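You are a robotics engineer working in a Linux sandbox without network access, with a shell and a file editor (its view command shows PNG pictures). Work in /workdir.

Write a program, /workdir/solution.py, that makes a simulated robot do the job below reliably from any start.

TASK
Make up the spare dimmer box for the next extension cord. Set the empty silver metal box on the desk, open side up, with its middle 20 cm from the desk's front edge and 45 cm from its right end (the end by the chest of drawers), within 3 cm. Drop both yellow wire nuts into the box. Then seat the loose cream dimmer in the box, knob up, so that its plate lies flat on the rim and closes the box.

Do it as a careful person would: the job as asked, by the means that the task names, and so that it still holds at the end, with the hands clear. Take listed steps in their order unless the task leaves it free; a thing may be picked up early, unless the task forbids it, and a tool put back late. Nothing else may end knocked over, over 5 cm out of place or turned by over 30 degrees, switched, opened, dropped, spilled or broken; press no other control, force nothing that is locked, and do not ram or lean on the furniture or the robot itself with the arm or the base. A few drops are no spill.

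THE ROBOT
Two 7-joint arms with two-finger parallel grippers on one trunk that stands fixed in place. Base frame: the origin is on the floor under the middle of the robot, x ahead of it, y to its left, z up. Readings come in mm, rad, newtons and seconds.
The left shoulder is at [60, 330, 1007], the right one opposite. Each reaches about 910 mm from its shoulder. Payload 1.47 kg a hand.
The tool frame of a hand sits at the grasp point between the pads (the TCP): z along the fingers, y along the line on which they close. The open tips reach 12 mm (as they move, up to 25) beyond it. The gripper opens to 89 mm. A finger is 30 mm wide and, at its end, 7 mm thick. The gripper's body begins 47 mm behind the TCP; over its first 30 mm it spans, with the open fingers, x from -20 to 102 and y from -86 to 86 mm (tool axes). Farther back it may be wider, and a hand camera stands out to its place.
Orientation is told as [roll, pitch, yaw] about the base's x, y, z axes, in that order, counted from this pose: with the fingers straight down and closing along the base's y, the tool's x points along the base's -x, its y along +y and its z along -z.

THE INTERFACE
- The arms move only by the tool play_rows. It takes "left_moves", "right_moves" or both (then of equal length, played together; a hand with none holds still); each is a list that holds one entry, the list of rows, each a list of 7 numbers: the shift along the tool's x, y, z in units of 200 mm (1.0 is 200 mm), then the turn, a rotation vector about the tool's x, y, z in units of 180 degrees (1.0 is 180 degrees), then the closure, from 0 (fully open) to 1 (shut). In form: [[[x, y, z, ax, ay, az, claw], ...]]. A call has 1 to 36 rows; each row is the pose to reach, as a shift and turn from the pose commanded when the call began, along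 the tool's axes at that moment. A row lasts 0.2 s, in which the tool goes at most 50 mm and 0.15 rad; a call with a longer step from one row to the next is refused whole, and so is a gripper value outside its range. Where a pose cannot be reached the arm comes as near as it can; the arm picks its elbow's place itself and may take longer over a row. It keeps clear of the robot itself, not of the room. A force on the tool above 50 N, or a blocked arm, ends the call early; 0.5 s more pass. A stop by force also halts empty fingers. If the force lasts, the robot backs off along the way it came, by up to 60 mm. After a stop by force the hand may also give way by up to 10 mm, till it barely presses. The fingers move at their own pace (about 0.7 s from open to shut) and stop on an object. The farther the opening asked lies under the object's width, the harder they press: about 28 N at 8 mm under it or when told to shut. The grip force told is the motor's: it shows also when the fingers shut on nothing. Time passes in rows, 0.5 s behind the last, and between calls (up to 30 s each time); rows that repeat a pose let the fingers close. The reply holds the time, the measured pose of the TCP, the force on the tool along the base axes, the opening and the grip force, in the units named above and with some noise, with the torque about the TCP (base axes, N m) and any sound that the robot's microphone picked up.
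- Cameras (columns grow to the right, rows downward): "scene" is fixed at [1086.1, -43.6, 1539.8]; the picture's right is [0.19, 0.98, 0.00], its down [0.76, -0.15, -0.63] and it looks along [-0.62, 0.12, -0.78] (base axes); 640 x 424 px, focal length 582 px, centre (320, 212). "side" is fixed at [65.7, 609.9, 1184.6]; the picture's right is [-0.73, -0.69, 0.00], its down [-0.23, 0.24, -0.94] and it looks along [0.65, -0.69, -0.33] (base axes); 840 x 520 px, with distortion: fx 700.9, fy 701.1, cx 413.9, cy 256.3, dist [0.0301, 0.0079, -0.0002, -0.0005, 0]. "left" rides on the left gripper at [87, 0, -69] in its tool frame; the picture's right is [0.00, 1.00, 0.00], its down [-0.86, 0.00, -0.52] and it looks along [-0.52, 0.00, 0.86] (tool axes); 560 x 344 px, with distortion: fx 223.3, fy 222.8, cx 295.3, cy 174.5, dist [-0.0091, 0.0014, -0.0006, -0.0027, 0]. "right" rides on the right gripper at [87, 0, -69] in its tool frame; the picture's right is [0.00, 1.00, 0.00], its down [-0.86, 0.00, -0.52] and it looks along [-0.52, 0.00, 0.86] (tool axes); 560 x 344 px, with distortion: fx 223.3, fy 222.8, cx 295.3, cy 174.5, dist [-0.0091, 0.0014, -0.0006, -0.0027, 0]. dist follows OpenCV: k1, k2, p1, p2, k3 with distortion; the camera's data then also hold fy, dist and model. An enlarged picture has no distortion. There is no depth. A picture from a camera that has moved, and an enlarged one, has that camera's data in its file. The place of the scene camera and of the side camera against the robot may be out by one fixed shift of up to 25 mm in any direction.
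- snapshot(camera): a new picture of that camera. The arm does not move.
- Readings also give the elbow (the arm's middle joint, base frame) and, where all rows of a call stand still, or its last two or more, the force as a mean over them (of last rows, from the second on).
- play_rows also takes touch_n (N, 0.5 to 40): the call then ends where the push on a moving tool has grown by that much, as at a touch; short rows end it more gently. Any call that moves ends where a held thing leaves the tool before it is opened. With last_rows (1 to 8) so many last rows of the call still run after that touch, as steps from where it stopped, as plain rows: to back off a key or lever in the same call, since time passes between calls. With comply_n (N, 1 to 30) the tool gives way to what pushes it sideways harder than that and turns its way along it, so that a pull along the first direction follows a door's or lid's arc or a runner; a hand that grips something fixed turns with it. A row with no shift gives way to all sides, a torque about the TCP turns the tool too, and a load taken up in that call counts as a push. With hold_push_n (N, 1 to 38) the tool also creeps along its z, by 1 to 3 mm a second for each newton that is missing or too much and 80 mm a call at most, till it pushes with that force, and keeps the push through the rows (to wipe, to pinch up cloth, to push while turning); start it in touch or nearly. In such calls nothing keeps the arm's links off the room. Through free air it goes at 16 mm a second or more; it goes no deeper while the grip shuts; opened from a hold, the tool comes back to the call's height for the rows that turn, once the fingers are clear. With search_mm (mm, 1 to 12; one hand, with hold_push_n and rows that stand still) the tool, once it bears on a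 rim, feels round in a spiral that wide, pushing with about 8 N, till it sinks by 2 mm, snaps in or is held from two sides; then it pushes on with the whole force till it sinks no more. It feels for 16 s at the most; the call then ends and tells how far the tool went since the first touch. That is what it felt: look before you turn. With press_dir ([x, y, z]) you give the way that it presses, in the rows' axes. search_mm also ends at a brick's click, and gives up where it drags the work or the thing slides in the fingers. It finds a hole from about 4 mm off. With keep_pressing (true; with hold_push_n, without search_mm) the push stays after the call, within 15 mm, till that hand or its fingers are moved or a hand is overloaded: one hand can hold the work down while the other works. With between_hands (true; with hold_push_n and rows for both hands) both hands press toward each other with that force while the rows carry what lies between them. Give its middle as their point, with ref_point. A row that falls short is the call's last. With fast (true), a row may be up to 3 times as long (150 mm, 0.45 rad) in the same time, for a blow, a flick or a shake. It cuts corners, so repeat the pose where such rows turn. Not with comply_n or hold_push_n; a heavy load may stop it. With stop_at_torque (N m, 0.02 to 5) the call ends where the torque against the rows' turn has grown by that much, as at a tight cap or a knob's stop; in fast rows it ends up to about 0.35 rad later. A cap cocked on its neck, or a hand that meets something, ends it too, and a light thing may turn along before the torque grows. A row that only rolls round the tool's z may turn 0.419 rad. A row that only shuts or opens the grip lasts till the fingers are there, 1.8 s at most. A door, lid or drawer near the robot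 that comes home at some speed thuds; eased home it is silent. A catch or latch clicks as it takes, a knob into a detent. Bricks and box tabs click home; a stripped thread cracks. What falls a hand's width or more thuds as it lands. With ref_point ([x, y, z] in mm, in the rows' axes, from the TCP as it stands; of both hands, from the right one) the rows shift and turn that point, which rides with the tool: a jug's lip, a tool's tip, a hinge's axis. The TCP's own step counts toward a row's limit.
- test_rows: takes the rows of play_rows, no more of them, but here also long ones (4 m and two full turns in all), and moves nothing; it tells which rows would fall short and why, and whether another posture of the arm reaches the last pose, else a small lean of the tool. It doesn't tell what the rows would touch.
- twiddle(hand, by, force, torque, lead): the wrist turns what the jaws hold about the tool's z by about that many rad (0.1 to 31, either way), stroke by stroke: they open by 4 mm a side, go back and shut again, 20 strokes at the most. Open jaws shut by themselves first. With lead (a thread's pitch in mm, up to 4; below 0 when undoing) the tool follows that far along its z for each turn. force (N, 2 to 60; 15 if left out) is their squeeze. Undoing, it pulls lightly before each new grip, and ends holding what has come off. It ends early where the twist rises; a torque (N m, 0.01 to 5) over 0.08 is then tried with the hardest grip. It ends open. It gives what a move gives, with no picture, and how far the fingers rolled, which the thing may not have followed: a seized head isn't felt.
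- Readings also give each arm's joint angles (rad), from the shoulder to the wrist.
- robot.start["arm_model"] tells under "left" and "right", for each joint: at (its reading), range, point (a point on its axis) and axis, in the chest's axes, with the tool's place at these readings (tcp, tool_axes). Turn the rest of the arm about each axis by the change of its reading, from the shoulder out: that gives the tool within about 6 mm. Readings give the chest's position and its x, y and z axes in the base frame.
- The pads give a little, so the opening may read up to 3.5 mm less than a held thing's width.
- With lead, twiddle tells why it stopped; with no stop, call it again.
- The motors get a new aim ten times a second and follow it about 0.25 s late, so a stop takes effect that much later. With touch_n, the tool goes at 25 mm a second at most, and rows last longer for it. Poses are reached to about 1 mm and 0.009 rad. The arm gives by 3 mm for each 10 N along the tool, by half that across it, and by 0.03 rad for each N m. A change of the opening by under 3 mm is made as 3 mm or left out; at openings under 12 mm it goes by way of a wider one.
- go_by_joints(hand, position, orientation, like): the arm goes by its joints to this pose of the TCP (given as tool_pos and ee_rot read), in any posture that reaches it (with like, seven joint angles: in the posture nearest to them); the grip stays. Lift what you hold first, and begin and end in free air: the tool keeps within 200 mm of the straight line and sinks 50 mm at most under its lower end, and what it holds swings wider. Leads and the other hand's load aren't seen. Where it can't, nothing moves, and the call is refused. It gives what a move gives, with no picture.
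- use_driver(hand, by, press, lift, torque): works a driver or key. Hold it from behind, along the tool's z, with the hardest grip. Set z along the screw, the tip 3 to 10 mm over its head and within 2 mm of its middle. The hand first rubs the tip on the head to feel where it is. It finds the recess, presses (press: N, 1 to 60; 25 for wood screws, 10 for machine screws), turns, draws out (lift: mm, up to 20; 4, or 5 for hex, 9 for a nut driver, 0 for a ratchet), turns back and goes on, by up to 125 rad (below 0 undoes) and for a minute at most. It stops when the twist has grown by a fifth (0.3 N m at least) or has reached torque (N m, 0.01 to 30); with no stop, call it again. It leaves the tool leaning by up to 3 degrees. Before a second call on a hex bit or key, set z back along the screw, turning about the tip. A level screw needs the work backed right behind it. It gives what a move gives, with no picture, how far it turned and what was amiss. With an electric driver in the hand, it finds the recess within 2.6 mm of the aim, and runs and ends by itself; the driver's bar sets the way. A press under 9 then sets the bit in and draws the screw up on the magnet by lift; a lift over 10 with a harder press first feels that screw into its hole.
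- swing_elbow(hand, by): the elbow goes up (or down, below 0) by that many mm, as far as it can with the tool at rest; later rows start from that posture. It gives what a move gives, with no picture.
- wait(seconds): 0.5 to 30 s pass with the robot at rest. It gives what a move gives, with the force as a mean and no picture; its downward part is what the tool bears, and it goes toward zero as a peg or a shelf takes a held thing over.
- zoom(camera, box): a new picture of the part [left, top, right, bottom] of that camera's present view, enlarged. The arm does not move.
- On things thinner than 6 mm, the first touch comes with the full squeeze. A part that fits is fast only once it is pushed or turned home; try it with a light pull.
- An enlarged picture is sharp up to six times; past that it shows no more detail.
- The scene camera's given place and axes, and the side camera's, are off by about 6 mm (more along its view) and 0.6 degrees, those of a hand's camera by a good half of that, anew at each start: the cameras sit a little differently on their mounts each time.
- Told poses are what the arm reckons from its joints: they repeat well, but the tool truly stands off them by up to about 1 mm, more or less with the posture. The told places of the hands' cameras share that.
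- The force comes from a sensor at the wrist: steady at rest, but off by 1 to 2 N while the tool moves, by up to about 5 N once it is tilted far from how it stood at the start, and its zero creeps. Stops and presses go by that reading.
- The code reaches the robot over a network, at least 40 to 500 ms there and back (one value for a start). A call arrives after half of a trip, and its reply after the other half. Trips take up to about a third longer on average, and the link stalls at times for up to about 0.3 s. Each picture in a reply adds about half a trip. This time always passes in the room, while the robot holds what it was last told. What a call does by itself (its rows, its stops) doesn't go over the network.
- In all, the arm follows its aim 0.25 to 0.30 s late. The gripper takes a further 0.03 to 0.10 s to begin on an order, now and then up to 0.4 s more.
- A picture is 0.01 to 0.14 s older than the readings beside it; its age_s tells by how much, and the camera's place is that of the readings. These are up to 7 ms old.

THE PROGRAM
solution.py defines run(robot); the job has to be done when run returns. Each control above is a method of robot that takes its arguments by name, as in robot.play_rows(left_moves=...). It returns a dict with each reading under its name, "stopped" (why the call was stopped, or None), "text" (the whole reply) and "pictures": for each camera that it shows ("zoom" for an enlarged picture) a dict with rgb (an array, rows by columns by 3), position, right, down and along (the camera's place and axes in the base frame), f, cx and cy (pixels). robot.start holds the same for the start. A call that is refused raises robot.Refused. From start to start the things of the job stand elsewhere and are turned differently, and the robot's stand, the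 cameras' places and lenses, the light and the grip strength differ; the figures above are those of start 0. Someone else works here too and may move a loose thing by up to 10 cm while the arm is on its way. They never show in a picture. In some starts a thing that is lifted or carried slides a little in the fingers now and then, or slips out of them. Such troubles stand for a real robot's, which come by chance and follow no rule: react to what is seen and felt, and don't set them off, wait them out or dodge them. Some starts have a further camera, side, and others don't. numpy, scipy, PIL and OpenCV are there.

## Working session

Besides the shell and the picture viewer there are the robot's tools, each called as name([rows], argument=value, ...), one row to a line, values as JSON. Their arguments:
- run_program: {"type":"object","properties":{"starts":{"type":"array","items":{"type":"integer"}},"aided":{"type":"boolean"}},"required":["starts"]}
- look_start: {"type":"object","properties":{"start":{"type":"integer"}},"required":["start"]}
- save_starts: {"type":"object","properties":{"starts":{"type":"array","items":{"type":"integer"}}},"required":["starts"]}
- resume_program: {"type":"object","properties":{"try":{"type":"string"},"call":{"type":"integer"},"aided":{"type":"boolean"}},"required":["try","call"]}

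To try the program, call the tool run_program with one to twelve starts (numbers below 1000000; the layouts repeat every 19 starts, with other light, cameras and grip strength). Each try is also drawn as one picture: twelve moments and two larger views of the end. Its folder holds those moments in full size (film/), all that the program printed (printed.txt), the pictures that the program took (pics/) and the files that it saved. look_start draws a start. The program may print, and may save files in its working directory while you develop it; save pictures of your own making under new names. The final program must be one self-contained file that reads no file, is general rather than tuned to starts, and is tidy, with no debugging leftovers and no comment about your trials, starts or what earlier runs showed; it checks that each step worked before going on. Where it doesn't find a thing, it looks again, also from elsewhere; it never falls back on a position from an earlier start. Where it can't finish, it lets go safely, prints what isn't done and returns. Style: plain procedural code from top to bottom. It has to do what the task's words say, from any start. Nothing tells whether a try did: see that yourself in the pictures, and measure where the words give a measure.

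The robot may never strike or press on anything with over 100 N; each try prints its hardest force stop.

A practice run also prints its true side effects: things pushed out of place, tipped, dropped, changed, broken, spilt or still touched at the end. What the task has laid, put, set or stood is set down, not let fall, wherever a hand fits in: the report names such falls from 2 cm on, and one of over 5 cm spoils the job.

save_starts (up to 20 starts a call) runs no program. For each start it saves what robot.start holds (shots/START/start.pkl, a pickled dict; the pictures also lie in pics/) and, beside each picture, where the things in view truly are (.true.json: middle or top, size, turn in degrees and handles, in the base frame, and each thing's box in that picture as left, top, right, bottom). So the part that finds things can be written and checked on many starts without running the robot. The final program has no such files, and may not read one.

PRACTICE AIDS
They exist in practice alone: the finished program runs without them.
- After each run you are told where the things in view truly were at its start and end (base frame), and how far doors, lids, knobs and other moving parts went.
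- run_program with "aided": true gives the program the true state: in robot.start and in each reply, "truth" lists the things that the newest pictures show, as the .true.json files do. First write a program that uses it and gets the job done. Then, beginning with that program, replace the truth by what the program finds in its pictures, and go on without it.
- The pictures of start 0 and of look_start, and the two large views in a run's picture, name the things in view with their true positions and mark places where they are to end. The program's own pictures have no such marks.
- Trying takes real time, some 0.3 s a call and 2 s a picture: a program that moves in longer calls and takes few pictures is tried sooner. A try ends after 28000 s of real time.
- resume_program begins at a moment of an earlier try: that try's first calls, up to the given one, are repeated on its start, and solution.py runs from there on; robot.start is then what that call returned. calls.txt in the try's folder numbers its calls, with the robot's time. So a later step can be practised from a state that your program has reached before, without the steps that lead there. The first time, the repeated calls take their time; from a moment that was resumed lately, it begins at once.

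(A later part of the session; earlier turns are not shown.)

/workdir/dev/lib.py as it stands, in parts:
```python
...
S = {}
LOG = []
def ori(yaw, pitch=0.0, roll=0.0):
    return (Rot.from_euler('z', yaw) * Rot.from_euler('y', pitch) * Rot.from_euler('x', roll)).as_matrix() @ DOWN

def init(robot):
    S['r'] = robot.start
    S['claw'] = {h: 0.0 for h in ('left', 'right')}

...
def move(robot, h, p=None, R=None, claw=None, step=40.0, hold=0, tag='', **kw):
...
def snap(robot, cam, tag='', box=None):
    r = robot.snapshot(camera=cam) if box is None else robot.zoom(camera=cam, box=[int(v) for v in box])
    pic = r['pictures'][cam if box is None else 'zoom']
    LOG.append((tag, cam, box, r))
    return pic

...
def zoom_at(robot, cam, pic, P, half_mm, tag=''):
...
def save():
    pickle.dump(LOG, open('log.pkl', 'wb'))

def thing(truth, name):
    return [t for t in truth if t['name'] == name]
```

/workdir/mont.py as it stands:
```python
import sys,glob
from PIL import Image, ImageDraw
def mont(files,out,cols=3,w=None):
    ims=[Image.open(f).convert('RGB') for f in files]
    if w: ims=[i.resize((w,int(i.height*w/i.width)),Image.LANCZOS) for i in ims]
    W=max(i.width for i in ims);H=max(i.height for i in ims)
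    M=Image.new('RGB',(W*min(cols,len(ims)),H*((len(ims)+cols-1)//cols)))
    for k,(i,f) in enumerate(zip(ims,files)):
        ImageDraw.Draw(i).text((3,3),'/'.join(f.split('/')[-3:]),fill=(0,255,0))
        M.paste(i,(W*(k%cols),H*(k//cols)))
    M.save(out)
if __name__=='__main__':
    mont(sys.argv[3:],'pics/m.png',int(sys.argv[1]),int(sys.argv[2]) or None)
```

```bash
cd /workdir; grep -v "^    " runs/003_start0/printed.txt | grep -E "touch|open 6|796" | cut -c1-220; python3 mont.py 4 480 $(ls runs/003_start0/pics/*.png | grep -v 000_ | tail -12)
```

```text
touch 0.00 t 13.1 [560.0, -100.1, 772.7] [0.003, 0.0, -3.14] F [0.1, -0.2, 0.7] T [0.0, 0.01, 0.01] open 88.7 0.1 stopped in row 16 (right hand): the force on the tool changed by as much as was asked; the commanded pose 
touch 0.10 t 19.2 [560.4, -99.3, 775.9] [0.0, 0.0, -3.14] F [0.1, 0.0, 0.5] T [0.01, 0.01, 0.01] open 79.9 0.4 stopped in row 14 (right hand): the force on the tool changed by as much as was asked; the commanded pose now
touch 0.20 t 24.8 [560.2, -99.3, 778.7] [0.0, 0.0, -3.14] F [0.2, -0.1, 0.7] T [0.0, 0.03, 0.01] open 70.7 0.1 stopped in row 12 (right hand): the force on the tool changed by as much as was asked; the commanded pose now
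 t 27.4 [560.3, -99.8, 792.6] [0.009, 0.0, -3.142] F [0.2, 0.2, 0.2] T [-0.02, 0.02, 0.0] open 66.6 0.0 None [1.307, 0.84, -1.038, 1.841, 0.857, 0.997, -0.105]
touch 0.25 t 30.3 [560.0, -99.8, 779.8] [0.0, 0.0, -3.142] F [0.1, 0.0, 0.6] T [-0.01, 0.01, 0.01] open 66.6 0.1 stopped in row 11 (right hand): the force on the tool changed by as much as was asked; the commanded pose n
 t 31.4 [559.5, -99.9, 791.4] [0.0, 0.0, -3.142] F [-0.1, 0.2, 0.3] T [-0.02, -0.01, 0.01] open 66.6 0.1 None [1.302, 0.829, -1.028, 1.848, 0.859, 0.986, -0.11]
 t 33.2 [560.6, -100.2, 792.4] [0.0, 0.0, -3.142] F [-0.2, 0.1, 0.3] T [-0.01, -0.03, 0.0] open 61.9 0.0 None [1.299, 0.829, -1.028, 1.845, 0.857, 0.988, -0.108]
touch 0.30 t 36.0 [560.2, -100.6, 780.5] [0.0, 0.0, -3.142] F [0.0, 0.0, 0.7] T [0.01, 0.02, 0.0] open 61.9 0.0 stopped in row 11 (right hand): the force on the tool changed by as much as was asked; the commanded pose no
 t 37.1 [559.8, -99.6, 791.9] [0.0, 0.0, -3.14] F [-0.2, 0.3, 0.2] T [-0.05, -0.03, 0.0] open 61.9 0.0 None [1.297, 0.824, -1.021, 1.847, 0.85, 0.983, -0.105]
touch 0.50 t 40.9 [560.1, -99.5, 783.9] [0.0, 0.0, -3.14] F [-0.4, 0.1, 0.6] T [-0.02, -0.02, 0.0] open 44.9 0.0 stopped in row 8 (right hand): the force on the tool changed by as much as was asked; the commanded pose no
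touch 0.70 t 45.7 [560.5, -99.6, 785.5] [0.0, 0.0, -3.14] F [0.0, 0.0, 0.4] T [0.0, -0.01, 0.0] open 26.9 0.0 stopped in row 7 (right hand): the force on the tool changed by as much as was asked; the commanded pose now l
touch 0.85 t 50.5 [560.3, -99.5, 785.6] [0.002, 0.0, -3.14] F [0.1, 0.1, 0.3] T [-0.01, 0.01, 0.0] open 12.9 0.0 stopped in row 7 (right hand): the force on the tool changed by as much as was asked; the commanded pose no
touch 1.00 t 55.2 [559.9, -100.1, 784.6] [-0.007, 0.002, -3.14] F [0.1, 0.0, 0.5] T [0.0, 0.02, 0.01] open 0.0 23.1 stopped in row 7 (right hand): the force on the tool changed by as much as was asked; the commanded pose
 t 60.2 [651.2, -223.0, 796.0] [0.002, 0.0, -2.986] F [0.1, 0.0, 0.1] T [0.0, 0.02, 0.0] open 88.7 0.0 None [0.887, 0.904, -0.935, 1.606, 0.81, 1.059, -0.442]
 t 62.3 [652.5, -223.3, 796.7] [0.0, 0.002, -2.986] F [0.8, 0.4, 1.2] T [0.02, 0.03, -0.02] open 68.7 28.0 None [0.881, 0.906, -0.934, 1.602, 0.81, 1.061, -0.442]
 t 64.9 [652.0, -223.2, 829.7] [-0.002, -0.005, -2.978] F [-0.1, -0.1, -0.8] T [0.01, -0.01, 0.0] open 68.7 28.1 None [0.89, 0.853, -0.96, 1.583, 0.757, 1.121, -0.422]
 t 68.1 [651.5, -222.8, 869.7] [0.002, 0.004, -2.986] F [0.3, 0.1, -0.8] T [-0.02, 0.05, 0.0] open 68.7 28.0 None [0.909, 0.791, -0.997, 1.566, 0.703, 1.175, -0.386]
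 t 71.4 [652.3, -223.1, 919.4] [0.0, -0.004, -2.986] F [0.1, 0.0, -1.0] T [0.01, 0.02, -0.01] open 68.7 27.6 None [0.911, 0.75, -1.045, 1.485, 0.66, 1.292, -0.358]
 t 74.8 [532.2, -222.7, 920.2] [-0.002, -0.295, -2.985] F [0.4, -0.1, -0.7] T [0.04, 0.03, 0.0] open 68.7 27.8 None [1.108, 0.602, -1.127, 1.702, 0.487, 1.496, -0.3]
 t 77.5 [532.1, -223.6, 919.8] [-0.002, -0.602, -2.983] F [0.4, -0.4, -0.6] T [0.07, -0.01, -0.01] open 68.7 27.7 None [0.794, 0.833, -0.948, 1.285, 0.492, 1.923, -0.302]
```

View /workdir/pics/m.png

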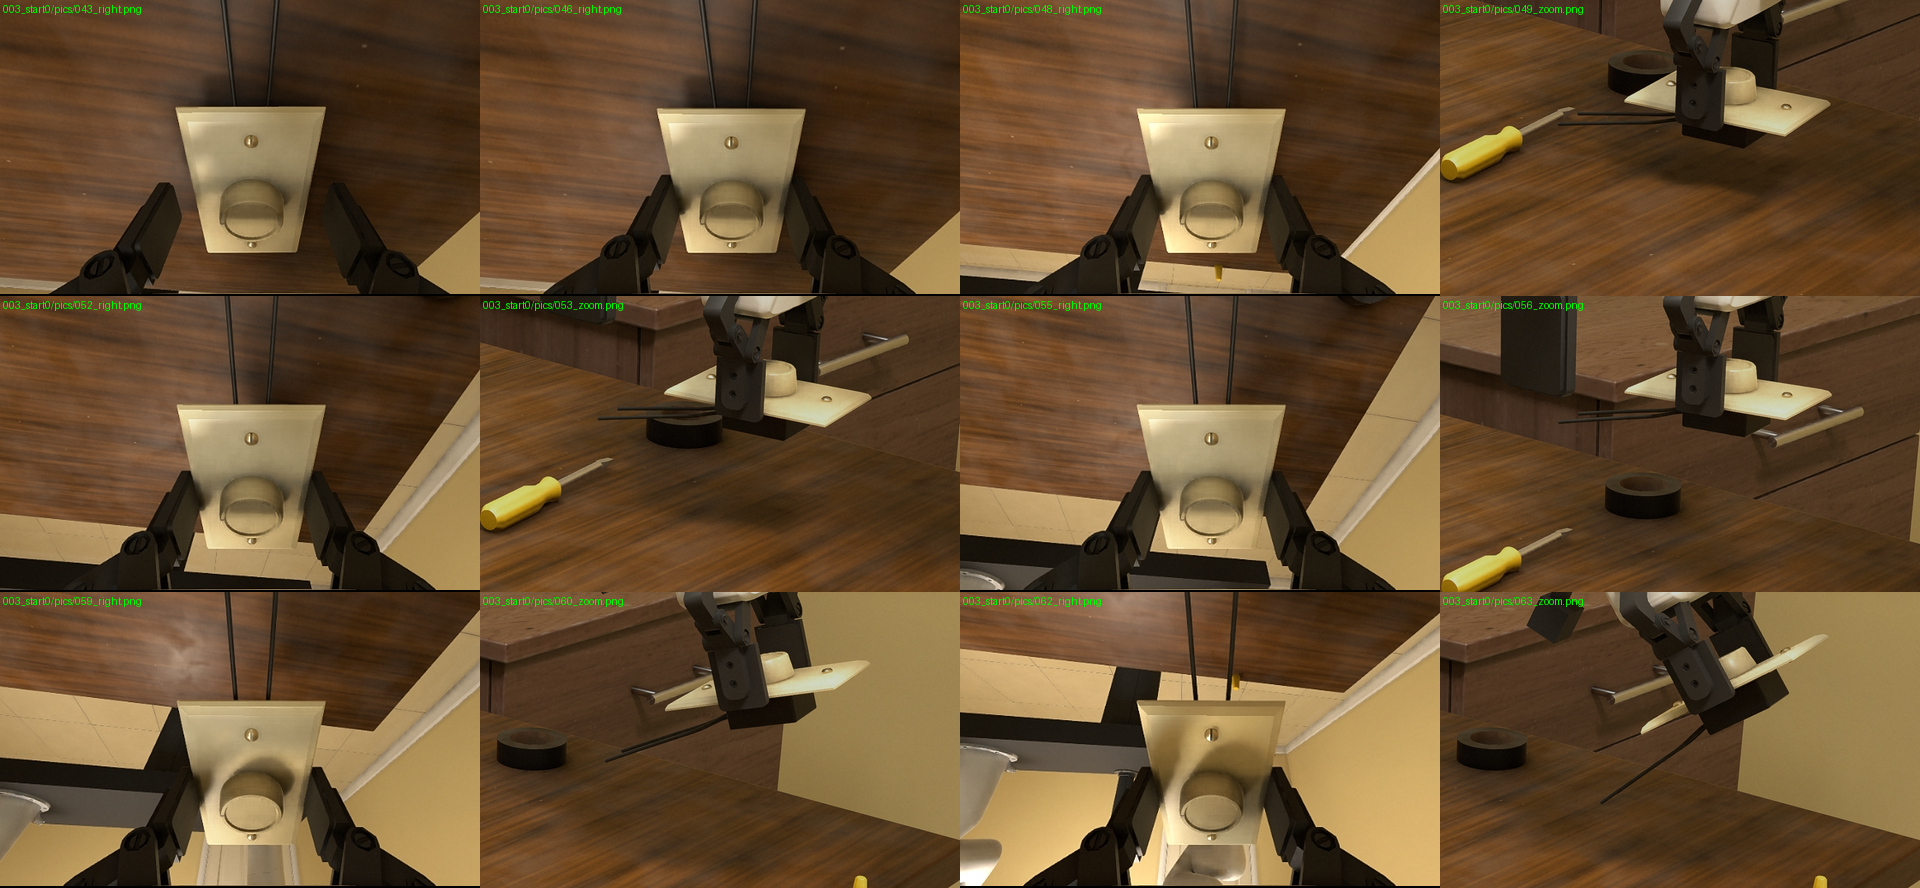

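```bash
cd /workdir; cat >> dev/lib.py <<'E'

def tr(r, names=('cream dimmer', 'spare dimmer lead', 'galvanized metal box')):
    for t in r['truth']:
        if t['name'] in names:
            if 'corners' in t:
                print('     lead', t['centre'], t['corners'], t['top_z'])
            else:
                print('    ', t['name'][:12], t['centre'], t['yaw'], t['tilt'], t['foot_top_z'])

def show(tag, h):
    r = S['r']
    print(tag, 't', r['t'], r[h + '_tool_pos'], r[h + '_ee_rot'], 'F', r[h + '_force'], 'o', r[h + '_opening'], (r['stopped'] or '')[:60], [r[k] for k in r if 'reach' in k])
E
cat dev/lib.py > solution.py; cat >> solution.py <<'E'

def run(robot):
    init(robot)
    T = robot.start['truth']
    side = robot.start['pictures']['side']
    h = 'left'
    R = ori(np.pi / 2, 0.25)
    move(robot, h, [600, 233, 950], ori(-1.6))
    move(robot, h, [600, 233, 950], ori(-3.2))
    b = np.array([682, 233, 797.])
    move(robot, h, b + [0, 0, 60], R, hold=1)
    move(robot, h, b, R, step=15, hold=1)
    move(robot, h, b, R, claw=0.36, hold=3)
    snap(robot, h)
    move(robot, h, b + [0, 0, 35], R, step=15)
    g = np.array([660, 30, 797.])
    R = ori(np.pi, 0.25)
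    move(robot, h, g + [0, 0, 35], R, step=25, hold=1)
    move(robot, h, g - [0, 0, 3], R, step=3, touch_n=4)
    move(robot, h, claw=0, hold=2)
    move(robot, h, g + [0, 0, 80], R)
    snap(robot, h); tr(LOG[-1][3])
    move(robot, h, [600, 200, 900], ori(-np.pi / 2, 0))
    move(robot, h, [660, 170, 830], ori(-np.pi / 2, -0.65))
    snap(robot, h)
    d = thing(T, 'cream dimmer')[0]
    dim = np.array(d['centre'])
    h = 'right'
    move(robot, h, [560, -200, 900], ori(-1.6))
    R = ori(np.radians(d['yaw']), 0.2)
    off = -R[:, 2] * 14.5
    p = np.array([dim[0], dim[1], 783]) + off
    move(robot, h, p + [0, 0, 60], R, hold=2)
    move(robot, h, p, R, hold=2, step=15)
    move(robot, h, p, R, claw=0.35, hold=4)
    snap(robot, h)
    move(robot, h, p + [0, 0, 90], R, step=15)
    R = ori(np.pi, 0.2)
    q = np.array([660, 30, 803]) - R[:, 2] * 14.5
    move(robot, h, q + [0, 0, 70], R, step=25, hold=2, tag='above')
    for dz in (25, 12, 5):
        move(robot, h, q + [0, 0, dz], R, step=8, hold=2)
        snap(robot, 'left'); tr(LOG[-1][3])
    move(robot, h, q + [0, 0, -3], R, step=1, touch_n=3)
    snap(robot, 'left'); tr(LOG[-1][3])
    snap(robot, h)
    move(robot, h, claw=0, hold=2)
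    move(robot, h, q + [0, 0, 70], R, step=15, hold=2)
    snap(robot, h)
    pic = snap(robot, 'left'); tr(LOG[-1][3])
    zoom_at(robot, 'left', pic, [680, 30, 800], 70)
    save()
E
```

```text
(no output)
```

run_program(starts=[0], aided=true)

```text
start 0: the program ran to its end; ended at 60 s after 36 calls; force stops 0; side effects: none; picture: runs/004_start0/film.png
truly, at the start (base frame, mm): galvanized metal box middle [682.0, 225.0, 780.0], turned -90.0 degrees; desk front strip top [600.0, 450.0, 760.0], turned -90.0 degrees; yellow wire nut middle [677.0, 327.0, 769.0], turned -146.0 degrees; yellow wire nut middle [467.0, -262.0, 769.0], turned 0.0 degrees; cream dimmer middle [652.0, -223.0, 773.0], turned -171.0 degrees; clamp strap middle [682.0, 166.0, 785.0], slid to 0.1 (shut 2.0, open 0.0); cream dimmer knob middle [652.0, -223.0, 794.0], turned to 0.0 degrees (shut 0.0, open 300.0); spare dimmer lead middle [722.0, -201.0, 762.0]; spare dimmer lead middle [725.0, -222.0, 762.0]
truly, at the end (base frame, mm): galvanized metal box middle [669.0, 30.0, 780.0], turned 0.0 degrees; desk front strip top [600.0, 450.0, 760.0], turned -90.0 degrees; yellow wire nut middle [677.0, 327.0, 769.0], turned -146.0 degrees; yellow wire nut middle [467.0, -262.0, 769.0], turned 0.0 degrees; cream dimmer middle [660.0, 30.0, 795.0], turned -180.0 degrees; cream dimmer knob middle [660.0, 30.0, 816.0], turned to 0.0 degrees (shut 0.0, open 300.0); first plate screw middle [619.0, 30.0, 807.0], turned to 0.0 degrees (shut 1080.0, open 0.0); second plate screw middle [702.0, 31.0, 808.0], turned to -0.0 degrees (shut 1080.0, open 0.0); spare dimmer lead middle [730.0, 21.0, 804.0]; spare dimmer lead middle [730.0, 42.0, 804.0]; near clamp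 screw middle [729.0, 19.0, 787.0], turned to 0.0 degrees (shut 720.0, open 0.0); far clamp screw middle [729.0, 42.0, 787.0], turned to 0.0 degrees (shut 720.0, open 0.0); clamp strap middle [729.0, 30.0, 785.0], slid to 0.1 (shut 2.0, open 0.0); extension cord middle [820.0, 297.0, 764.0]; string light bundle middle [846.0, 38.0, 782.0], turned -78.0 degrees; short screwdriver middle [790.0, -168.0, 769.0], turned -82.0 degrees
truly, parts that move: clamp strap slides from 2 (shut) to 0 (open) mm: 0.1 at the start, 0.1 to 0.1 on the way, 0.1 at the end; cream dimmer knob turns from 0 (shut) to 300 (open) degrees: 0 at the start, 0 to 0 on the way, 0 at the end; far clamp screw turns from 720 (shut) to 0 (open) degrees: 0 at the start, 0 to 0 on the way, 0 at the end; near clamp screw turns from 720 (shut) to 0 (open) degrees: 0 at the start, 0 to 0 on the way, 0 at the end; second plate screw turns from 1080 (shut) to 0 (open) degrees: -0 at the start, -0 to -0 on the way, -0 at the end; first plate screw turns from 1080 (shut) to 0 (open) degrees: -0 at the start, -0 to -0 on the way, 0 at the end
[657.2, 30.1, 886.7] [-0.002, 0.199, -3.14] F [-0.1, 0.2, -0.7] o 68.7  []
 t 48.8 [657.4, 30.4, 842.4] [0.0, 0.206, 3.138] F [-0.3, 0.2, -0.7] o 68.7  []
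     galvanized m [669.0, 30.0, 780.0] 0.0 0 [760.0, 801.0]
     cream dimmer [660.0, 30.0, 818.0] 180.0 0 [804.0, 832.0]
     lead [732.0, 20.0, 802.0] [[782.0, 17.0, 792.0], [683.0, 22.0, 812.0], [683.0, 22.0, 812.0], [782.0, 17.0, 792.0]] 812.0
     lead [732.0, 40.0, 802.0] [[782.0, 43.0, 791.0], [782.0, 43.0, 791.0], [683.0, 38.0, 812.0], [683.0, 38.0, 812.0]] 812.0
 t 50.6 [657.0, 29.6, 829.7] [-0.003, 0.199, 3.138] F [-0.2, 0.4, -0.4] o 68.7  []
     galvanized m [669.0, 30.0, 780.0] 0.0 0 [760.0, 801.0]
     cream dimmer [660.0, 29.0, 805.0] 180.0 0 [792.0, 818.0]
     lead [730.0, 21.0, 811.0] [[776.0, 20.0, 830.0], [776.0, 20.0, 830.0], [683.0, 21.0, 799.0], [683.0, 21.0, 799.0]] 830.0
     lead [730.0, 41.0, 811.0] [[776.0, 46.0, 830.0], [776.0, 46.0, 830.0], [683.0, 37.0, 799.0], [683.0, 37.0, 799.0]] 830.0
 t 52.2 [657.3, 30.3, 821.9] [0.005, 0.197, -3.134] F [-0.6, 0.1, -0.2] o 68.7  []
     galvanized m [669.0, 30.0, 780.0] 0.0 0 [760.0, 801.0]
     cream dimmer [660.0, 30.0, 797.0] -180.0 1 [784.0, 811.0]
     lead [726.0, 21.0, 812.0] [[766.0, 20.0, 842.0], [766.0, 20.0, 842.0], [683.0, 22.0, 791.0], [683.0, 22.0, 791.0]] 842.0
     lead [726.0, 41.0, 812.0] [[765.0, 45.0, 842.0], [765.0, 45.0, 842.0], [683.0, 38.0, 791.0], [683.0, 38.0, 791.0]] 842.0
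 t 54.5 [657.7, 30.5, 819.8] [0.005, 0.201, -3.135] F [-0.1, 0.1, 1.8] o 68.7 stopped in row 6 (right hand): the force on the tool changed []
     galvanized m [669.0, 30.0, 780.0] 0.0 0 [760.0, 801.0]
     cream dimmer [660.0, 30.0, 795.0] -180.0 1 [782.0, 809.0]
     lead [731.0, 21.0, 800.0] [[780.0, 22.0, 807.0], [780.0, 22.0, 807.0], [683.0, 22.0, 789.0], [683.0, 22.0, 789.0]] 807.0
     lead [730.0, 42.0, 800.0] [[779.0, 47.0, 806.0], [779.0, 47.0, 806.0], [683.0, 38.0, 789.0], [683.0, 38.0, 789.0]] 806.0
 t 56.6 [657.7, 30.5, 819.6] [0.005, 0.201, -3.135] F [-0.2, 0.1, 0.2] o 88.7  []
 t 58.7 [656.6, 28.9, 887.0] [-0.003, 0.203, 3.138] F [-0.2, 0.1, 0.1] o 88.7  []
     galvanized m [669.0, 30.0, 780.0] 0.0 0 [760.0, 801.0]
     cream dimmer [660.0, 30.0, 795.0] -180.0 1 [781.0, 809.0]
     lead [730.0, 21.0, 804.0] [[778.0, 21.0, 819.0], [778.0, 21.0, 819.0], [684.0, 22.0, 790.0], [684.0, 22.0, 790.0]] 819.0
     lead [730.0, 42.0, 804.0] [[777.0, 46.0, 819.0], [777.0, 46.0, 819.0], [684.0, 38.0, 790.0], [684.0, 38.0, 790.0]] 819.0
```

```bash
cd /workdir; head -24 runs/004_start0/printed.txt | cut -c1-200; cat runs/004_start0/calls.txt | tr '\n' ';'; python3 mont.py 4 480 $(ls runs/004_start0/pics/*.png | grep -v 000_ | tail -12)
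```

```text
 t 3.4 [541.5, 233.9, 983.2] [0.004, -0.002, -0.986] F [0.4, 0.2, -0.1] o 88.7  ['row 9 (row 9: joint 7 at its end (1 is at the shoulder); short by 13.0 mm and 0.122 rad)']
 t 5.1 [540.4, 232.7, 981.7] [0.004, 0.0, -0.986] F [0.2, 0.2, -0.1] o 88.7  ['row 1 (row 1: joint 7 at its end (1 is at the shoulder); short by 4.0 mm and 0.122 rad)']
 t 10.0 [682.0, 232.4, 856.7] [0.003, 0.253, 1.567] F [0.0, 0.2, -1.1] o 88.7  []
 t 11.7 [681.8, 233.1, 797.4] [0.003, 0.253, 1.576] F [0.0, 0.1, -1.0] o 88.7  []
 t 13.2 [681.9, 233.3, 796.2] [0.004, 0.248, 1.576] F [0.3, 1.1, -0.7] o 68.0  []
 t 14.8 [681.6, 232.4, 831.7] [-0.005, 0.248, 1.566] F [-0.2, 0.2, -3.0] o 68.0  []
 t 18.3 [660.0, 30.2, 832.7] [-0.002, 0.25, 3.134] F [0.5, 0.2, -2.3] o 68.0  []
 t 22.0 [660.5, 29.9, 796.1] [-0.002, 0.248, -3.14] F [0.1, 0.3, -1.6] o 68.0 stopped in row 13 (left hand): the force on the tool changed []
 t 23.5 [660.5, 29.9, 796.1] [-0.002, 0.248, -3.14] F [0.1, 0.4, -0.1] o 88.4  []
 t 24.8 [659.6, 30.4, 876.6] [0.002, 0.251, -3.14] F [0.4, 0.2, -0.2] o 88.4  []
     galvanized m [669.0, 30.0, 780.0] 0.0 0 [760.0, 801.0]
     cream dimmer [652.0, -223.0, 773.0] -171.0 0 [760.0, 786.0]
     lead [722.0, -201.0, 762.0] [[771.0, -191.0, 761.0], [771.0, -191.0, 761.0], [673.0, -212.0, 767.0], [673.0, -212.0, 767.0]] 767.0
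 t 28.4 [599.2, 199.7, 900.1] [0.0, -0.004, -1.566] F [-0.2, -0.1, -0.1] o 88.4  []
 t 30.1 [659.9, 170.6, 830.2] [0.005, -0.644, -1.575] F [-1.1, -0.1, -1.9] o 88.4  []
 t 33.8 [560.6, -200.5, 899.1] [0.001, -0.002, -1.602] F [-0.1, 0.4, -0.2] o 88.7  []
 t 37.1 [648.7, -222.9, 858.1] [-0.002, 0.2, -2.981] F [0.0, 0.4, 0.1] o 88.7  []
 t 39.2 [648.4, -223.6, 797.1] [-0.002, 0.199, -2.988] F [-0.3, 0.4, 0.2] o 88.7  []
 t 40.9 [649.5, -223.6, 797.6] [-0.003, 0.201, -2.988] F [0.1, 0.4, 0.7] o 68.7  []
 t 43.2 [649.2, -223.0, 887.3] [0.005, 0.197, -2.979] F [-0.2, 0.5, -0.9] o 68.7  []
above t 46.5 [657.2, 30.1, 886.7] [-0.002, 0.199, -3.14] F [-0.1, 0.2, -0.7] o 68.7  []
 t 48.8 [657.4, 30.4, 842.4] [0.0, 0.206, 3.138] F [-0.3, 0.2, -0.7] o 68.7  []
     galvanized m [669.0, 30.0, 780.0] 0.0 0 [760.0, 801.0]
     cream dimmer [660.0, 30.0, 818.0] 180.0 0 [804.0, 832.0]
1 3.4 s play_rows;2 5.1 s play_rows;3 10.0 s play_rows;4 11.7 s play_rows;5 13.2 s play_rows;6 13.4 s snapshot;7 14.8 s play_rows;8 18.3 s play_rows;9 22.0 s play_rows;10 23.5 s play_rows;11 24.8 s play_rows;12 25.0 s snapshot;13 28.4 s play_rows;14 30.1 s play_rows;15 30.3 s snapshot;16 33.8 s play_rows;17 37.1 s play_rows;18 39.2 s play_rows;19 40.9 s play_rows;20 41.1 s snapshot;21 43.2 s play_rows;22 46.5 s play_rows;23 48.8 s play_rows;24 49.0 s snapshot;25 50.6 s play_rows;26 50.8 s snapshot;27 52.2 s play_rows;28 52.5 s snapshot;29 54.5 s play_rows;30 54.7 s snapshot;31 55.0 s snapshot;32 56.6 s play_rows;33 58.7 s play_rows;34 58.9 s snapshot;35 59.2 s snapshot;36 59.5 s zoom;
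```

View /workdir/pics/m.png

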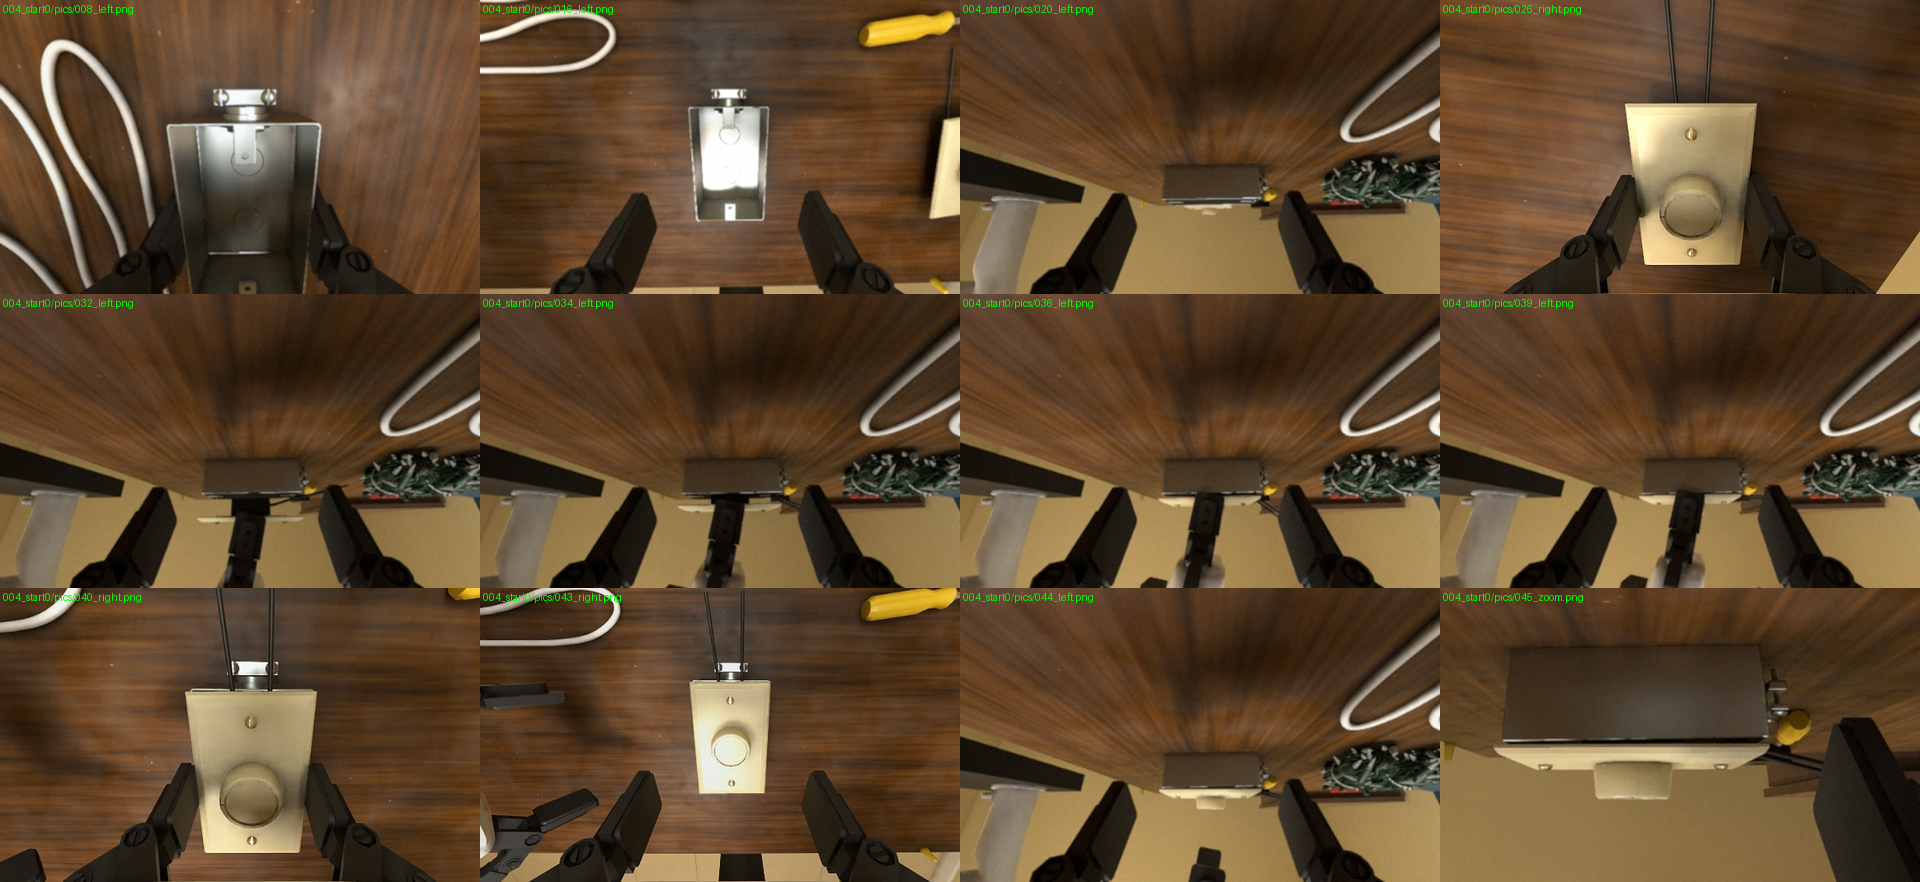

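```bash
cd /workdir; cat dev/lib.py > solution.py; cat >> solution.py <<'E'

def run(robot):
    init(robot)
    move(robot, 'left', [640, 200, 850], ori(-np.pi / 2, -0.5))
    dim = np.array([652, -223.])
    h = 'right'
    move(robot, h, [560, -200, 900], ori(-1.6))
    move(robot, h, [600, -200, 900], ori(-4))
    R = ori(np.radians(9), 0.0)
    p = np.array([dim[0], dim[1], 798])
    move(robot, h, p + [0, 0, 60], R, hold=2)
    print(S['r']['text'])
    R = ori(np.radians(9), 0.2)
    p = np.array([dim[0], dim[1], 781]) - R[:, 2] * 16.5
    move(robot, h, p, R, hold=2, step=15)
    move(robot, h, p, R, claw=0.35, hold=4)
    snap(robot, h)
    move(robot, h, p + [0, 0, 90], R, step=15)
    move(robot, h, [640, -100, 900], ori(np.pi, 0.2), step=25, hold=2, tag='above')
    move(robot, h, [690, 30, 940], ori(np.pi, 0.2 + np.radians(55)), step=25, hold=2, tag='above')
    snap(robot, 'left'); tr(LOG[-1][3])
    snap(robot, 'right'); snap(robot, 'side')
    save()
E
```

```text
(no output)
```

resume_program(try="004_start0", call=15, aided=true)

```text
start 0: the program ran to its end; ended at 60 s after 13 calls; force stops 0; side effects: spare dimmer tipped; spare dimmer is still touched; picture: runs/005_start0/film.png
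truly, at the start (base frame, mm): galvanized metal box middle [682.0, 225.0, 780.0], turned -90.0 degrees; desk front strip top [600.0, 450.0, 760.0], turned -90.0 degrees; yellow wire nut middle [677.0, 327.0, 769.0], turned -146.0 degrees; yellow wire nut middle [467.0, -262.0, 769.0], turned 0.0 degrees; cream dimmer middle [652.0, -223.0, 773.0], turned -171.0 degrees; clamp strap middle [682.0, 166.0, 785.0], slid to 0.1 (shut 2.0, open 0.0); cream dimmer knob middle [652.0, -223.0, 794.0], turned to 0.0 degrees (shut 0.0, open 300.0); spare dimmer lead middle [722.0, -201.0, 762.0]; spare dimmer lead middle [725.0, -222.0, 762.0]
truly, at the end (base frame, mm): galvanized metal box middle [669.0, 30.0, 780.0], turned 0.0 degrees; desk front strip top [600.0, 450.0, 760.0], turned -90.0 degrees; yellow wire nut middle [677.0, 327.0, 769.0], turned -146.0 degrees; yellow wire nut middle [467.0, -262.0, 769.0], turned 0.0 degrees; cream dimmer middle [711.0, 31.0, 928.0], turned 0.0 degrees; cream dimmer knob middle [694.0, 31.0, 940.0], turned to 0.0 degrees (shut 0.0, open 300.0); second plate screw middle [677.0, 30.0, 901.0], turned to 0.0 degrees (shut 1080.0, open 0.0); first plate screw middle [725.0, 31.0, 969.0], turned to 0.0 degrees (shut 1080.0, open 0.0); spare dimmer lead middle [680.0, 20.0, 861.0]; spare dimmer lead middle [680.0, 41.0, 861.0]; far clamp screw middle [729.0, 42.0, 787.0], turned to 0.0 degrees (shut 720.0, open 0.0); clamp strap middle [729.0, 30.0, 785.0], slid to 0.1 (shut 2.0, open 0.0); extension cord middle [820.0, 297.0, 764.0]; string light bundle middle [846.0, 38.0, 782.0], turned -78.0 degrees; short screwdriver middle [790.0, -168.0, 769.0], turned -82.0 degrees; extension cord socket middle [892.0, 206.0, 772.0], turned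 20.0 degrees
truly, parts that move: clamp strap slides from 2 (shut) to 0 (open) mm: 0.1 at the start, 0.1 to 0.1 on the way, 0.1 at the end; cream dimmer knob turns from 0 (shut) to 300 (open) degrees: 0 at the start, 0 to 0 on the way, 0 at the end; far clamp screw turns from 720 (shut) to 0 (open) degrees: 0 at the start, 0 to 0 on the way, 0 at the end; second plate screw turns from 1080 (shut) to 0 (open) degrees: -0 at the start, -0 to -0 on the way, 0 at the end; first plate screw turns from 1080 (shut) to 0 (open) degrees: -0 at the start, -0 to -0 on the way, 0 at the end
 t 31.7 [639.8, 199.9, 849.7] [-0.002, -0.501, -1.567] F [-0.3, 0.1, -1.7] o 88.4  []
 t 35.1 [560.2, -200.1, 899.2] [0.0, 0.002, -1.602] F [0.1, -0.2, 0.2] o 88.7  []
 t 39.6 [599.8, -199.7, 901.0] [0.003, 0.0, 2.283] F [-0.1, 0.2, 0.3] o 88.7  []
 t 44.1 [651.9, -223.0, 857.9] [0.0, -0.002, 0.157] F [0.0, 0.0, 0.3] o 88.7  []
t: 44.1
left_tool_pos: [640.1, 199.6, 849.7]
left_ee_rot: [-0.002, -0.501, -1.567]
left_force: [-0.3, 0.2, -1.4]
left_mean force: [-0.35, 0.36, -1.44]
left_ft_torque: [-0.08, -0.03, 0.03]
left_opening: 88.4
left_grasp_force: 0.0
left_joint angles: [2.231, -1.682, -1.388, 1.655, -1.295, 1.424, 2.307]
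left_elbow: [280.0, 529.1, 984.1]
right_tool_pos: [651.9, -223.0, 857.9]
right_ee_rot: [0.0, -0.002, 0.157]
right_force: [0.0, 0.0, 0.3]
right_mean force: [-0.01, 0.18, 0.36]
right_ft_torque: [0.0, -0.01, 0.01]
right_opening: 88.7
right_grasp_force: 0.0
right_joint angles: [1.056, 1.154, -1.407, 1.531, 1.143, 1.436, 2.571]
right_elbow: [239.1, -120.1, 1118.2]
right joints allow a turn about the tool's z of: [0.524, -6.109]
chest position: [-0.1, 0.2, 1007.1]
chest axes: [[1.0, 0.0, 0.0], [0.0, 1.0, 0.0], [0.0, 0.0, 1.0]]
 t 46.2 [654.9, -222.7, 796.9] [0.0, 0.196, 0.159] F [0.2, -0.1, 0.2] o 88.7  []
 t 47.9 [656.2, -222.7, 797.4] [0.002, 0.204, 0.159] F [0.4, -0.2, 0.1] o 68.7  []
 t 50.1 [654.7, -221.9, 886.5] [0.002, 0.202, 0.157] F [0.1, 0.0, -0.7] o 68.7  []
above t 55.9 [640.4, -100.2, 900.4] [0.004, 0.204, 3.138] F [-0.1, 0.2, -0.8] o 68.7  []
above t 58.6 [689.5, 30.9, 939.5] [-0.007, 1.157, 3.14] F [-1.3, 0.8, -0.4] o 68.7  []
     galvanized m [669.0, 30.0, 780.0] 0.0 0 [760.0, 801.0]
     cream dimmer [711.0, 31.0, 928.0] 0.0 55 [874.0, 982.0]
     lead [680.0, 20.0, 861.0] [[703.0, 23.0, 906.0], [703.0, 23.0, 906.0], [656.0, 18.0, 817.0], [656.0, 18.0, 817.0]] 906.0
     lead [680.0, 41.0, 861.0] [[702.0, 39.0, 906.0], [656.0, 43.0, 817.0], [656.0, 43.0, 817.0], [702.0, 39.0, 906.0]] 906.0
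```

```bash
cd /workdir; tail -3 runs/005_start0/calls.txt; cat >> dev/lib.py <<'E'

def root_pose(s, z, deg, lat=0.0, yaw=0.0):
    th = np.radians(deg)
    R = ori(np.pi + yaw, 0.2 + th)
    D = ori(np.pi + yaw, th)
    root = np.array([660.7 - s, 30 + lat, 760 + z])
    plate = root + D[:, 0] * 23 - D[:, 2] * 14
    return plate - R[:, 2] * 16.5, R

def watch(robot, P=(650, 30, 810), half=70):
    pic = snap(robot, 'scene', box=[260, 230, 410, 340]); tr(LOG[-1][3])
E
cat dev/lib.py > solution.py; cat >> solution.py <<'E'

def run(robot):
    init(robot)
    h = 'right'
    S['claw'][h] = 0.35
    for s, z, d in [(-20, 140, 55), (-15, 105, 55), (40, 105, 55), (75, 100, 55), (75, 66, 50), (50, 58, 35), (30, 50, 20), (23, 40, 5), (23, 31, 0)]:
        move(robot, h, *root_pose(s, z, d), step=10, hold=1, tag=str((s, z, d)))
        watch(robot)
    move(robot, h, *root_pose(23, 22, 0), step=1, touch_n=4)
    watch(robot)
    move(robot, h, claw=0, hold=2)
    move(robot, h, *root_pose(23, 100, 0), step=10, hold=5)
    watch(robot)
    pic = snap(robot, 'left'); tr(LOG[-1][3])
    zoom_at(robot, 'left', pic, [660, 30, 800], 55)
    save()
E
```

```text
26 58.8 s snapshot
27 59.1 s snapshot
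28 59.4 s snapshot
```

resume_program(try="005_start0", call=28, aided=true)

```text
start 0: the program ran to its end; ended at 86 s after 25 calls; force stops 0; side effects: none; picture: runs/006_start0/film.png
truly, at the start (base frame, mm): galvanized metal box middle [682.0, 225.0, 780.0], turned -90.0 degrees; desk front strip top [600.0, 450.0, 760.0], turned -90.0 degrees; yellow wire nut middle [677.0, 327.0, 769.0], turned -146.0 degrees; yellow wire nut middle [467.0, -262.0, 769.0], turned 0.0 degrees; cream dimmer middle [652.0, -223.0, 773.0], turned -171.0 degrees; clamp strap middle [682.0, 166.0, 785.0], slid to 0.1 (shut 2.0, open 0.0); cream dimmer knob middle [652.0, -223.0, 794.0], turned to 0.0 degrees (shut 0.0, open 300.0); spare dimmer lead middle [722.0, -201.0, 762.0]; spare dimmer lead middle [725.0, -222.0, 762.0]
truly, at the end (base frame, mm): galvanized metal box middle [670.0, 30.0, 780.0], turned 0.0 degrees; desk front strip top [600.0, 450.0, 760.0], turned -90.0 degrees; yellow wire nut middle [677.0, 327.0, 769.0], turned -146.0 degrees; yellow wire nut middle [467.0, -262.0, 769.0], turned 0.0 degrees; cream dimmer middle [661.0, 29.0, 795.0], turned 0.0 degrees; cream dimmer knob middle [661.0, 29.0, 816.0], turned to 0.0 degrees (shut 0.0, open 300.0); second plate screw middle [619.0, 29.0, 808.0], turned to -0.0 degrees (shut 1080.0, open 0.0); first plate screw middle [702.0, 29.0, 807.0], turned to 0.0 degrees (shut 1080.0, open 0.0); spare dimmer lead middle [603.0, 59.0, 799.0]; spare dimmer lead middle [603.0, -1.0, 799.0]; far clamp screw middle [729.0, 41.0, 787.0], turned to 0.0 degrees (shut 720.0, open 0.0); near clamp screw middle [729.0, 18.0, 787.0], turned to 0.0 degrees (shut 720.0, open 0.0);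 clamp strap middle [729.0, 30.0, 785.0], slid to 0.1 (shut 2.0, open 0.0); string light bundle middle [846.0, 38.0, 782.0], turned -78.0 degrees; extension cord middle [820.0, 297.0, 764.0]; short screwdriver middle [790.0, -168.0, 769.0], turned -82.0 degrees
truly, parts that move: clamp strap slides from 2 (shut) to 0 (open) mm: 0.1 at the start, 0.1 to 0.1 on the way, 0.1 at the end; cream dimmer knob turns from 0 (shut) to 300 (open) degrees: 0 at the start, 0 to 0 on the way, 0 at the end; far clamp screw turns from 720 (shut) to 0 (open) degrees: 0 at the start, 0 to 0 on the way, 0 at the end; second plate screw turns from 1080 (shut) to 0 (open) degrees: 0 at the start, 0 to 0 on the way, -0 at the end; first plate screw turns from 1080 (shut) to 0 (open) degrees: 0 at the start, 0 to 0 on the way, 0 at the end; near clamp screw turns from 720 (shut) to 0 (open) degrees: 0 at the start, 0 to 0 on the way, 0 at the end
4.0]] 810.0
     lead [608.0, -1.0, 789.0] [[631.0, 21.0, 811.0], [607.0, 21.0, 804.0], [605.0, -40.0, 761.0], [605.0, -40.0, 761.0]] 811.0
(23, 40, 5) t 76.0 [654.6, 30.8, 831.3] [0.0, 0.285, -3.135] F [-0.5, 0.3, -0.5] o 68.7  []
     galvanized m [669.0, 30.0, 780.0] 0.0 0 [760.0, 801.0]
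     cream dimmer [660.0, 30.0, 807.0] 0.0 5 [789.0, 825.0]
     lead [602.0, 60.0, 793.0] [[637.0, 38.0, 799.0], [579.0, 97.0, 776.0], [579.0, 97.0, 776.0], [613.0, 38.0, 803.0]] 803.0
     lead [601.0, 0.0, 795.0] [[637.0, 22.0, 800.0], [632.0, 22.0, 799.0], [576.0, -39.0, 781.0], [576.0, -39.0, 781.0]] 803.0
(23, 31, 0) t 77.5 [656.8, 30.0, 820.8] [-0.004, 0.197, 3.138] F [0.1, 0.8, -0.4] o 68.7  []
     galvanized m [669.0, 30.0, 780.0] 0.0 0 [760.0, 801.0]
     cream dimmer [660.0, 30.0, 796.0] 0.0 0 [783.0, 810.0]
     lead [602.0, 60.0, 797.0] [[637.0, 38.0, 791.0], [576.0, 100.0, 795.0], [576.0, 100.0, 795.0], [614.0, 37.0, 799.0]] 803.0
     lead [602.0, -1.0, 798.0] [[637.0, 22.0, 791.0], [614.0, 23.0, 799.0], [577.0, -41.0, 795.0], [577.0, -41.0, 795.0]] 803.0
 t 80.0 [657.8, 29.5, 819.3] [-0.004, 0.197, 3.138] F [-0.2, 0.2, 0.8] o 68.7 stopped in row 7 (right hand): the force on the tool changed []
     galvanized m [670.0, 30.0, 780.0] 0.0 0 [760.0, 801.0]
     cream dimmer [661.0, 29.0, 795.0] 0.0 0 [781.0, 809.0]
     lead [604.0, -1.0, 799.0] [[637.0, 21.0, 789.0], [616.0, 22.0, 798.0], [578.0, -42.0, 801.0], [578.0, -42.0, 801.0]] 802.0
     lead [603.0, 59.0, 799.0] [[638.0, 37.0, 789.0], [576.0, 99.0, 801.0], [576.0, 99.0, 801.0], [616.0, 36.0, 798.0]] 802.0
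 t 81.7 [657.8, 29.4, 819.3] [-0.004, 0.197, 3.138] F [-0.1, 0.2, 0.5] o 88.7  []
 t 85.1 [656.8, 30.9, 889.4] [0.007, 0.204, 3.14] F [-0.2, 0.3, 0.2] o 88.7  []
     galvanized m [670.0, 30.0, 780.0] 0.0 0 [760.0, 801.0]
     cream dimmer [661.0, 29.0, 795.0] 0.0 0 [781.0, 809.0]
     lead [603.0, 59.0, 799.0] [[638.0, 37.0, 789.0], [576.0, 99.0, 800.0], [576.0, 99.0, 800.0], [616.0, 36.0, 798.0]] 802.0
     lead [603.0, -1.0, 799.0] [[637.0, 21.0, 789.0], [616.0, 22.0, 798.0], [577.0, -41.0, 800.0], [577.0, -41.0, 800.0]] 802.0
     galvanized m [670.0, 30.0, 780.0] 0.0 0 [760.0, 801.0]
     cream dimmer [661.0, 29.0, 795.0] 0.0 0 [781.0, 809.0]
     lead [603.0, 59.0, 799.0] [[638.0, 37.0, 789.0], [576.0, 99.0, 800.0], [576.0, 99.0, 800.0], [616.0, 36.0, 798.0]] 802.0
     lead [603.0, -1.0, 799.0] [[637.0, 21.0, 789.0], [616.0, 22.0, 798.0], [577.0, -41.0, 800.0], [577.0, -41.0, 800.0]] 802.0
```

```bash
cd /workdir; grep -v galv runs/006_start0/printed.txt | head -28 | cut -c1-200; python3 mont.py 4 480 $(ls runs/006_start0/pics/*zoom.png | grep -v 000_ | tail -12)
```

```text
(-20, 140, 55) t 61.0 [667.3, 29.1, 933.5] [-0.004, 1.164, 3.135] F [-1.1, 0.8, -0.5] o 68.7  []
     cream dimmer [689.0, 29.0, 922.0] 0.0 55 [868.0, 976.0]
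     lead [658.0, 19.0, 855.0] [[680.0, 21.0, 900.0], [680.0, 21.0, 900.0], [634.0, 17.0, 811.0], [634.0, 17.0, 811.0]] 900.0
     lead [659.0, 39.0, 855.0] [[681.0, 37.0, 900.0], [635.0, 42.0, 811.0], [635.0, 42.0, 811.0], [681.0, 37.0, 900.0]] 900.0
(-15, 105, 55) t 63.0 [662.2, 30.5, 898.6] [0.012, 1.154, -3.133] F [-1.2, 1.0, -0.6] o 68.7  []
     cream dimmer [684.0, 30.0, 887.0] 0.0 54 [833.0, 941.0]
     lead [653.0, 20.0, 820.0] [[675.0, 22.0, 865.0], [675.0, 22.0, 865.0], [628.0, 17.0, 776.0], [628.0, 17.0, 776.0]] 865.0
     lead [653.0, 40.0, 820.0] [[675.0, 38.0, 865.0], [628.0, 42.0, 776.0], [628.0, 42.0, 776.0], [675.0, 38.0, 865.0]] 865.0
(40, 105, 55) t 65.4 [607.8, 29.8, 898.1] [0.002, 1.161, -3.142] F [-0.9, 1.1, -0.3] o 68.7  []
     cream dimmer [629.0, 30.0, 887.0] 0.0 55 [832.0, 941.0]
     lead [612.0, 40.0, 816.0] [[621.0, 37.0, 865.0], [610.0, 42.0, 766.0], [610.0, 40.0, 811.0], [621.0, 37.0, 865.0]] 865.0
     lead [612.0, 19.0, 816.0] [[621.0, 21.0, 865.0], [621.0, 21.0, 865.0], [610.0, 19.0, 811.0], [610.0, 17.0, 766.0]] 865.0
(75, 100, 55) t 68.0 [572.0, 29.6, 892.6] [0.001, 1.161, -3.131] F [-1.1, 1.0, -0.8] o 68.7  []
     cream dimmer [594.0, 29.0, 882.0] 1.0 55 [827.0, 936.0]
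     lead [599.0, 40.0, 818.0] [[633.0, 43.0, 782.0], [633.0, 43.0, 782.0], [579.0, 38.0, 840.0], [580.0, 38.0, 845.0]] 859.0
     lead [599.0, 19.0, 818.0] [[633.0, 16.0, 782.0], [580.0, 21.0, 845.0], [579.0, 20.0, 840.0], [633.0, 16.0, 782.0]] 859.0
(75, 66, 50) t 70.0 [575.1, 30.4, 861.3] [0.0, 1.074, -3.142] F [-1.1, 1.0, -0.4] o 68.7  []
     cream dimmer [595.0, 30.0, 848.0] 0.0 50 [796.0, 900.0]
     lead [607.0, 17.0, 808.0] [[653.0, 12.0, 809.0], [578.0, 21.0, 813.0], [577.0, 21.0, 808.0], [653.0, 12.0, 809.0]] 827.0
     lead [608.0, 42.0, 807.0] [[653.0, 46.0, 809.0], [653.0, 46.0, 809.0], [577.0, 39.0, 808.0], [578.0, 38.0, 813.0]] 827.0
(50, 58, 35) t 72.1 [609.2, 29.3, 853.5] [-0.005, 0.81, 3.133] F [-0.9, 0.8, -0.5] o 68.7  []
     cream dimmer [626.0, 29.0, 835.0] 0.0 35 [792.0, 879.0]
     lead [613.0, 58.0, 813.0] [[639.0, 87.0, 833.0], [639.0, 87.0, 833.0], [595.0, 40.0, 799.0], [610.0, 37.0, 817.0]] 833.0
     lead [613.0, -2.0, 811.0] [[638.0, -35.0, 828.0], [610.0, 21.0, 817.0], [596.0, 20.0, 804.0], [638.0, -35.0, 828.0]] 828.0
(30, 50, 20) t 74.2 [639.7, 29.7, 845.6] [0.005, 0.555, -3.14] F [-0.7, 0.4, -0.5] o 68.7  []
     cream dimmer [651.0, 30.0, 824.0] 0.0 20 [792.0, 856.0]
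     lead [608.0, 60.0, 788.0] [[631.0, 37.0, 810.0], [605.0, 98.0, 761.0], [605.0, 98.0, 761.0], [607.0, 38.0, 804.0]] 810.0
     lead [608.0, -1.0, 789.0] [[631.0, 21.0, 811.0], [607.0, 21.0, 804.0], [605.0, -40.0, 761.0], [605.0, -40.0, 761.0]] 811.0
```

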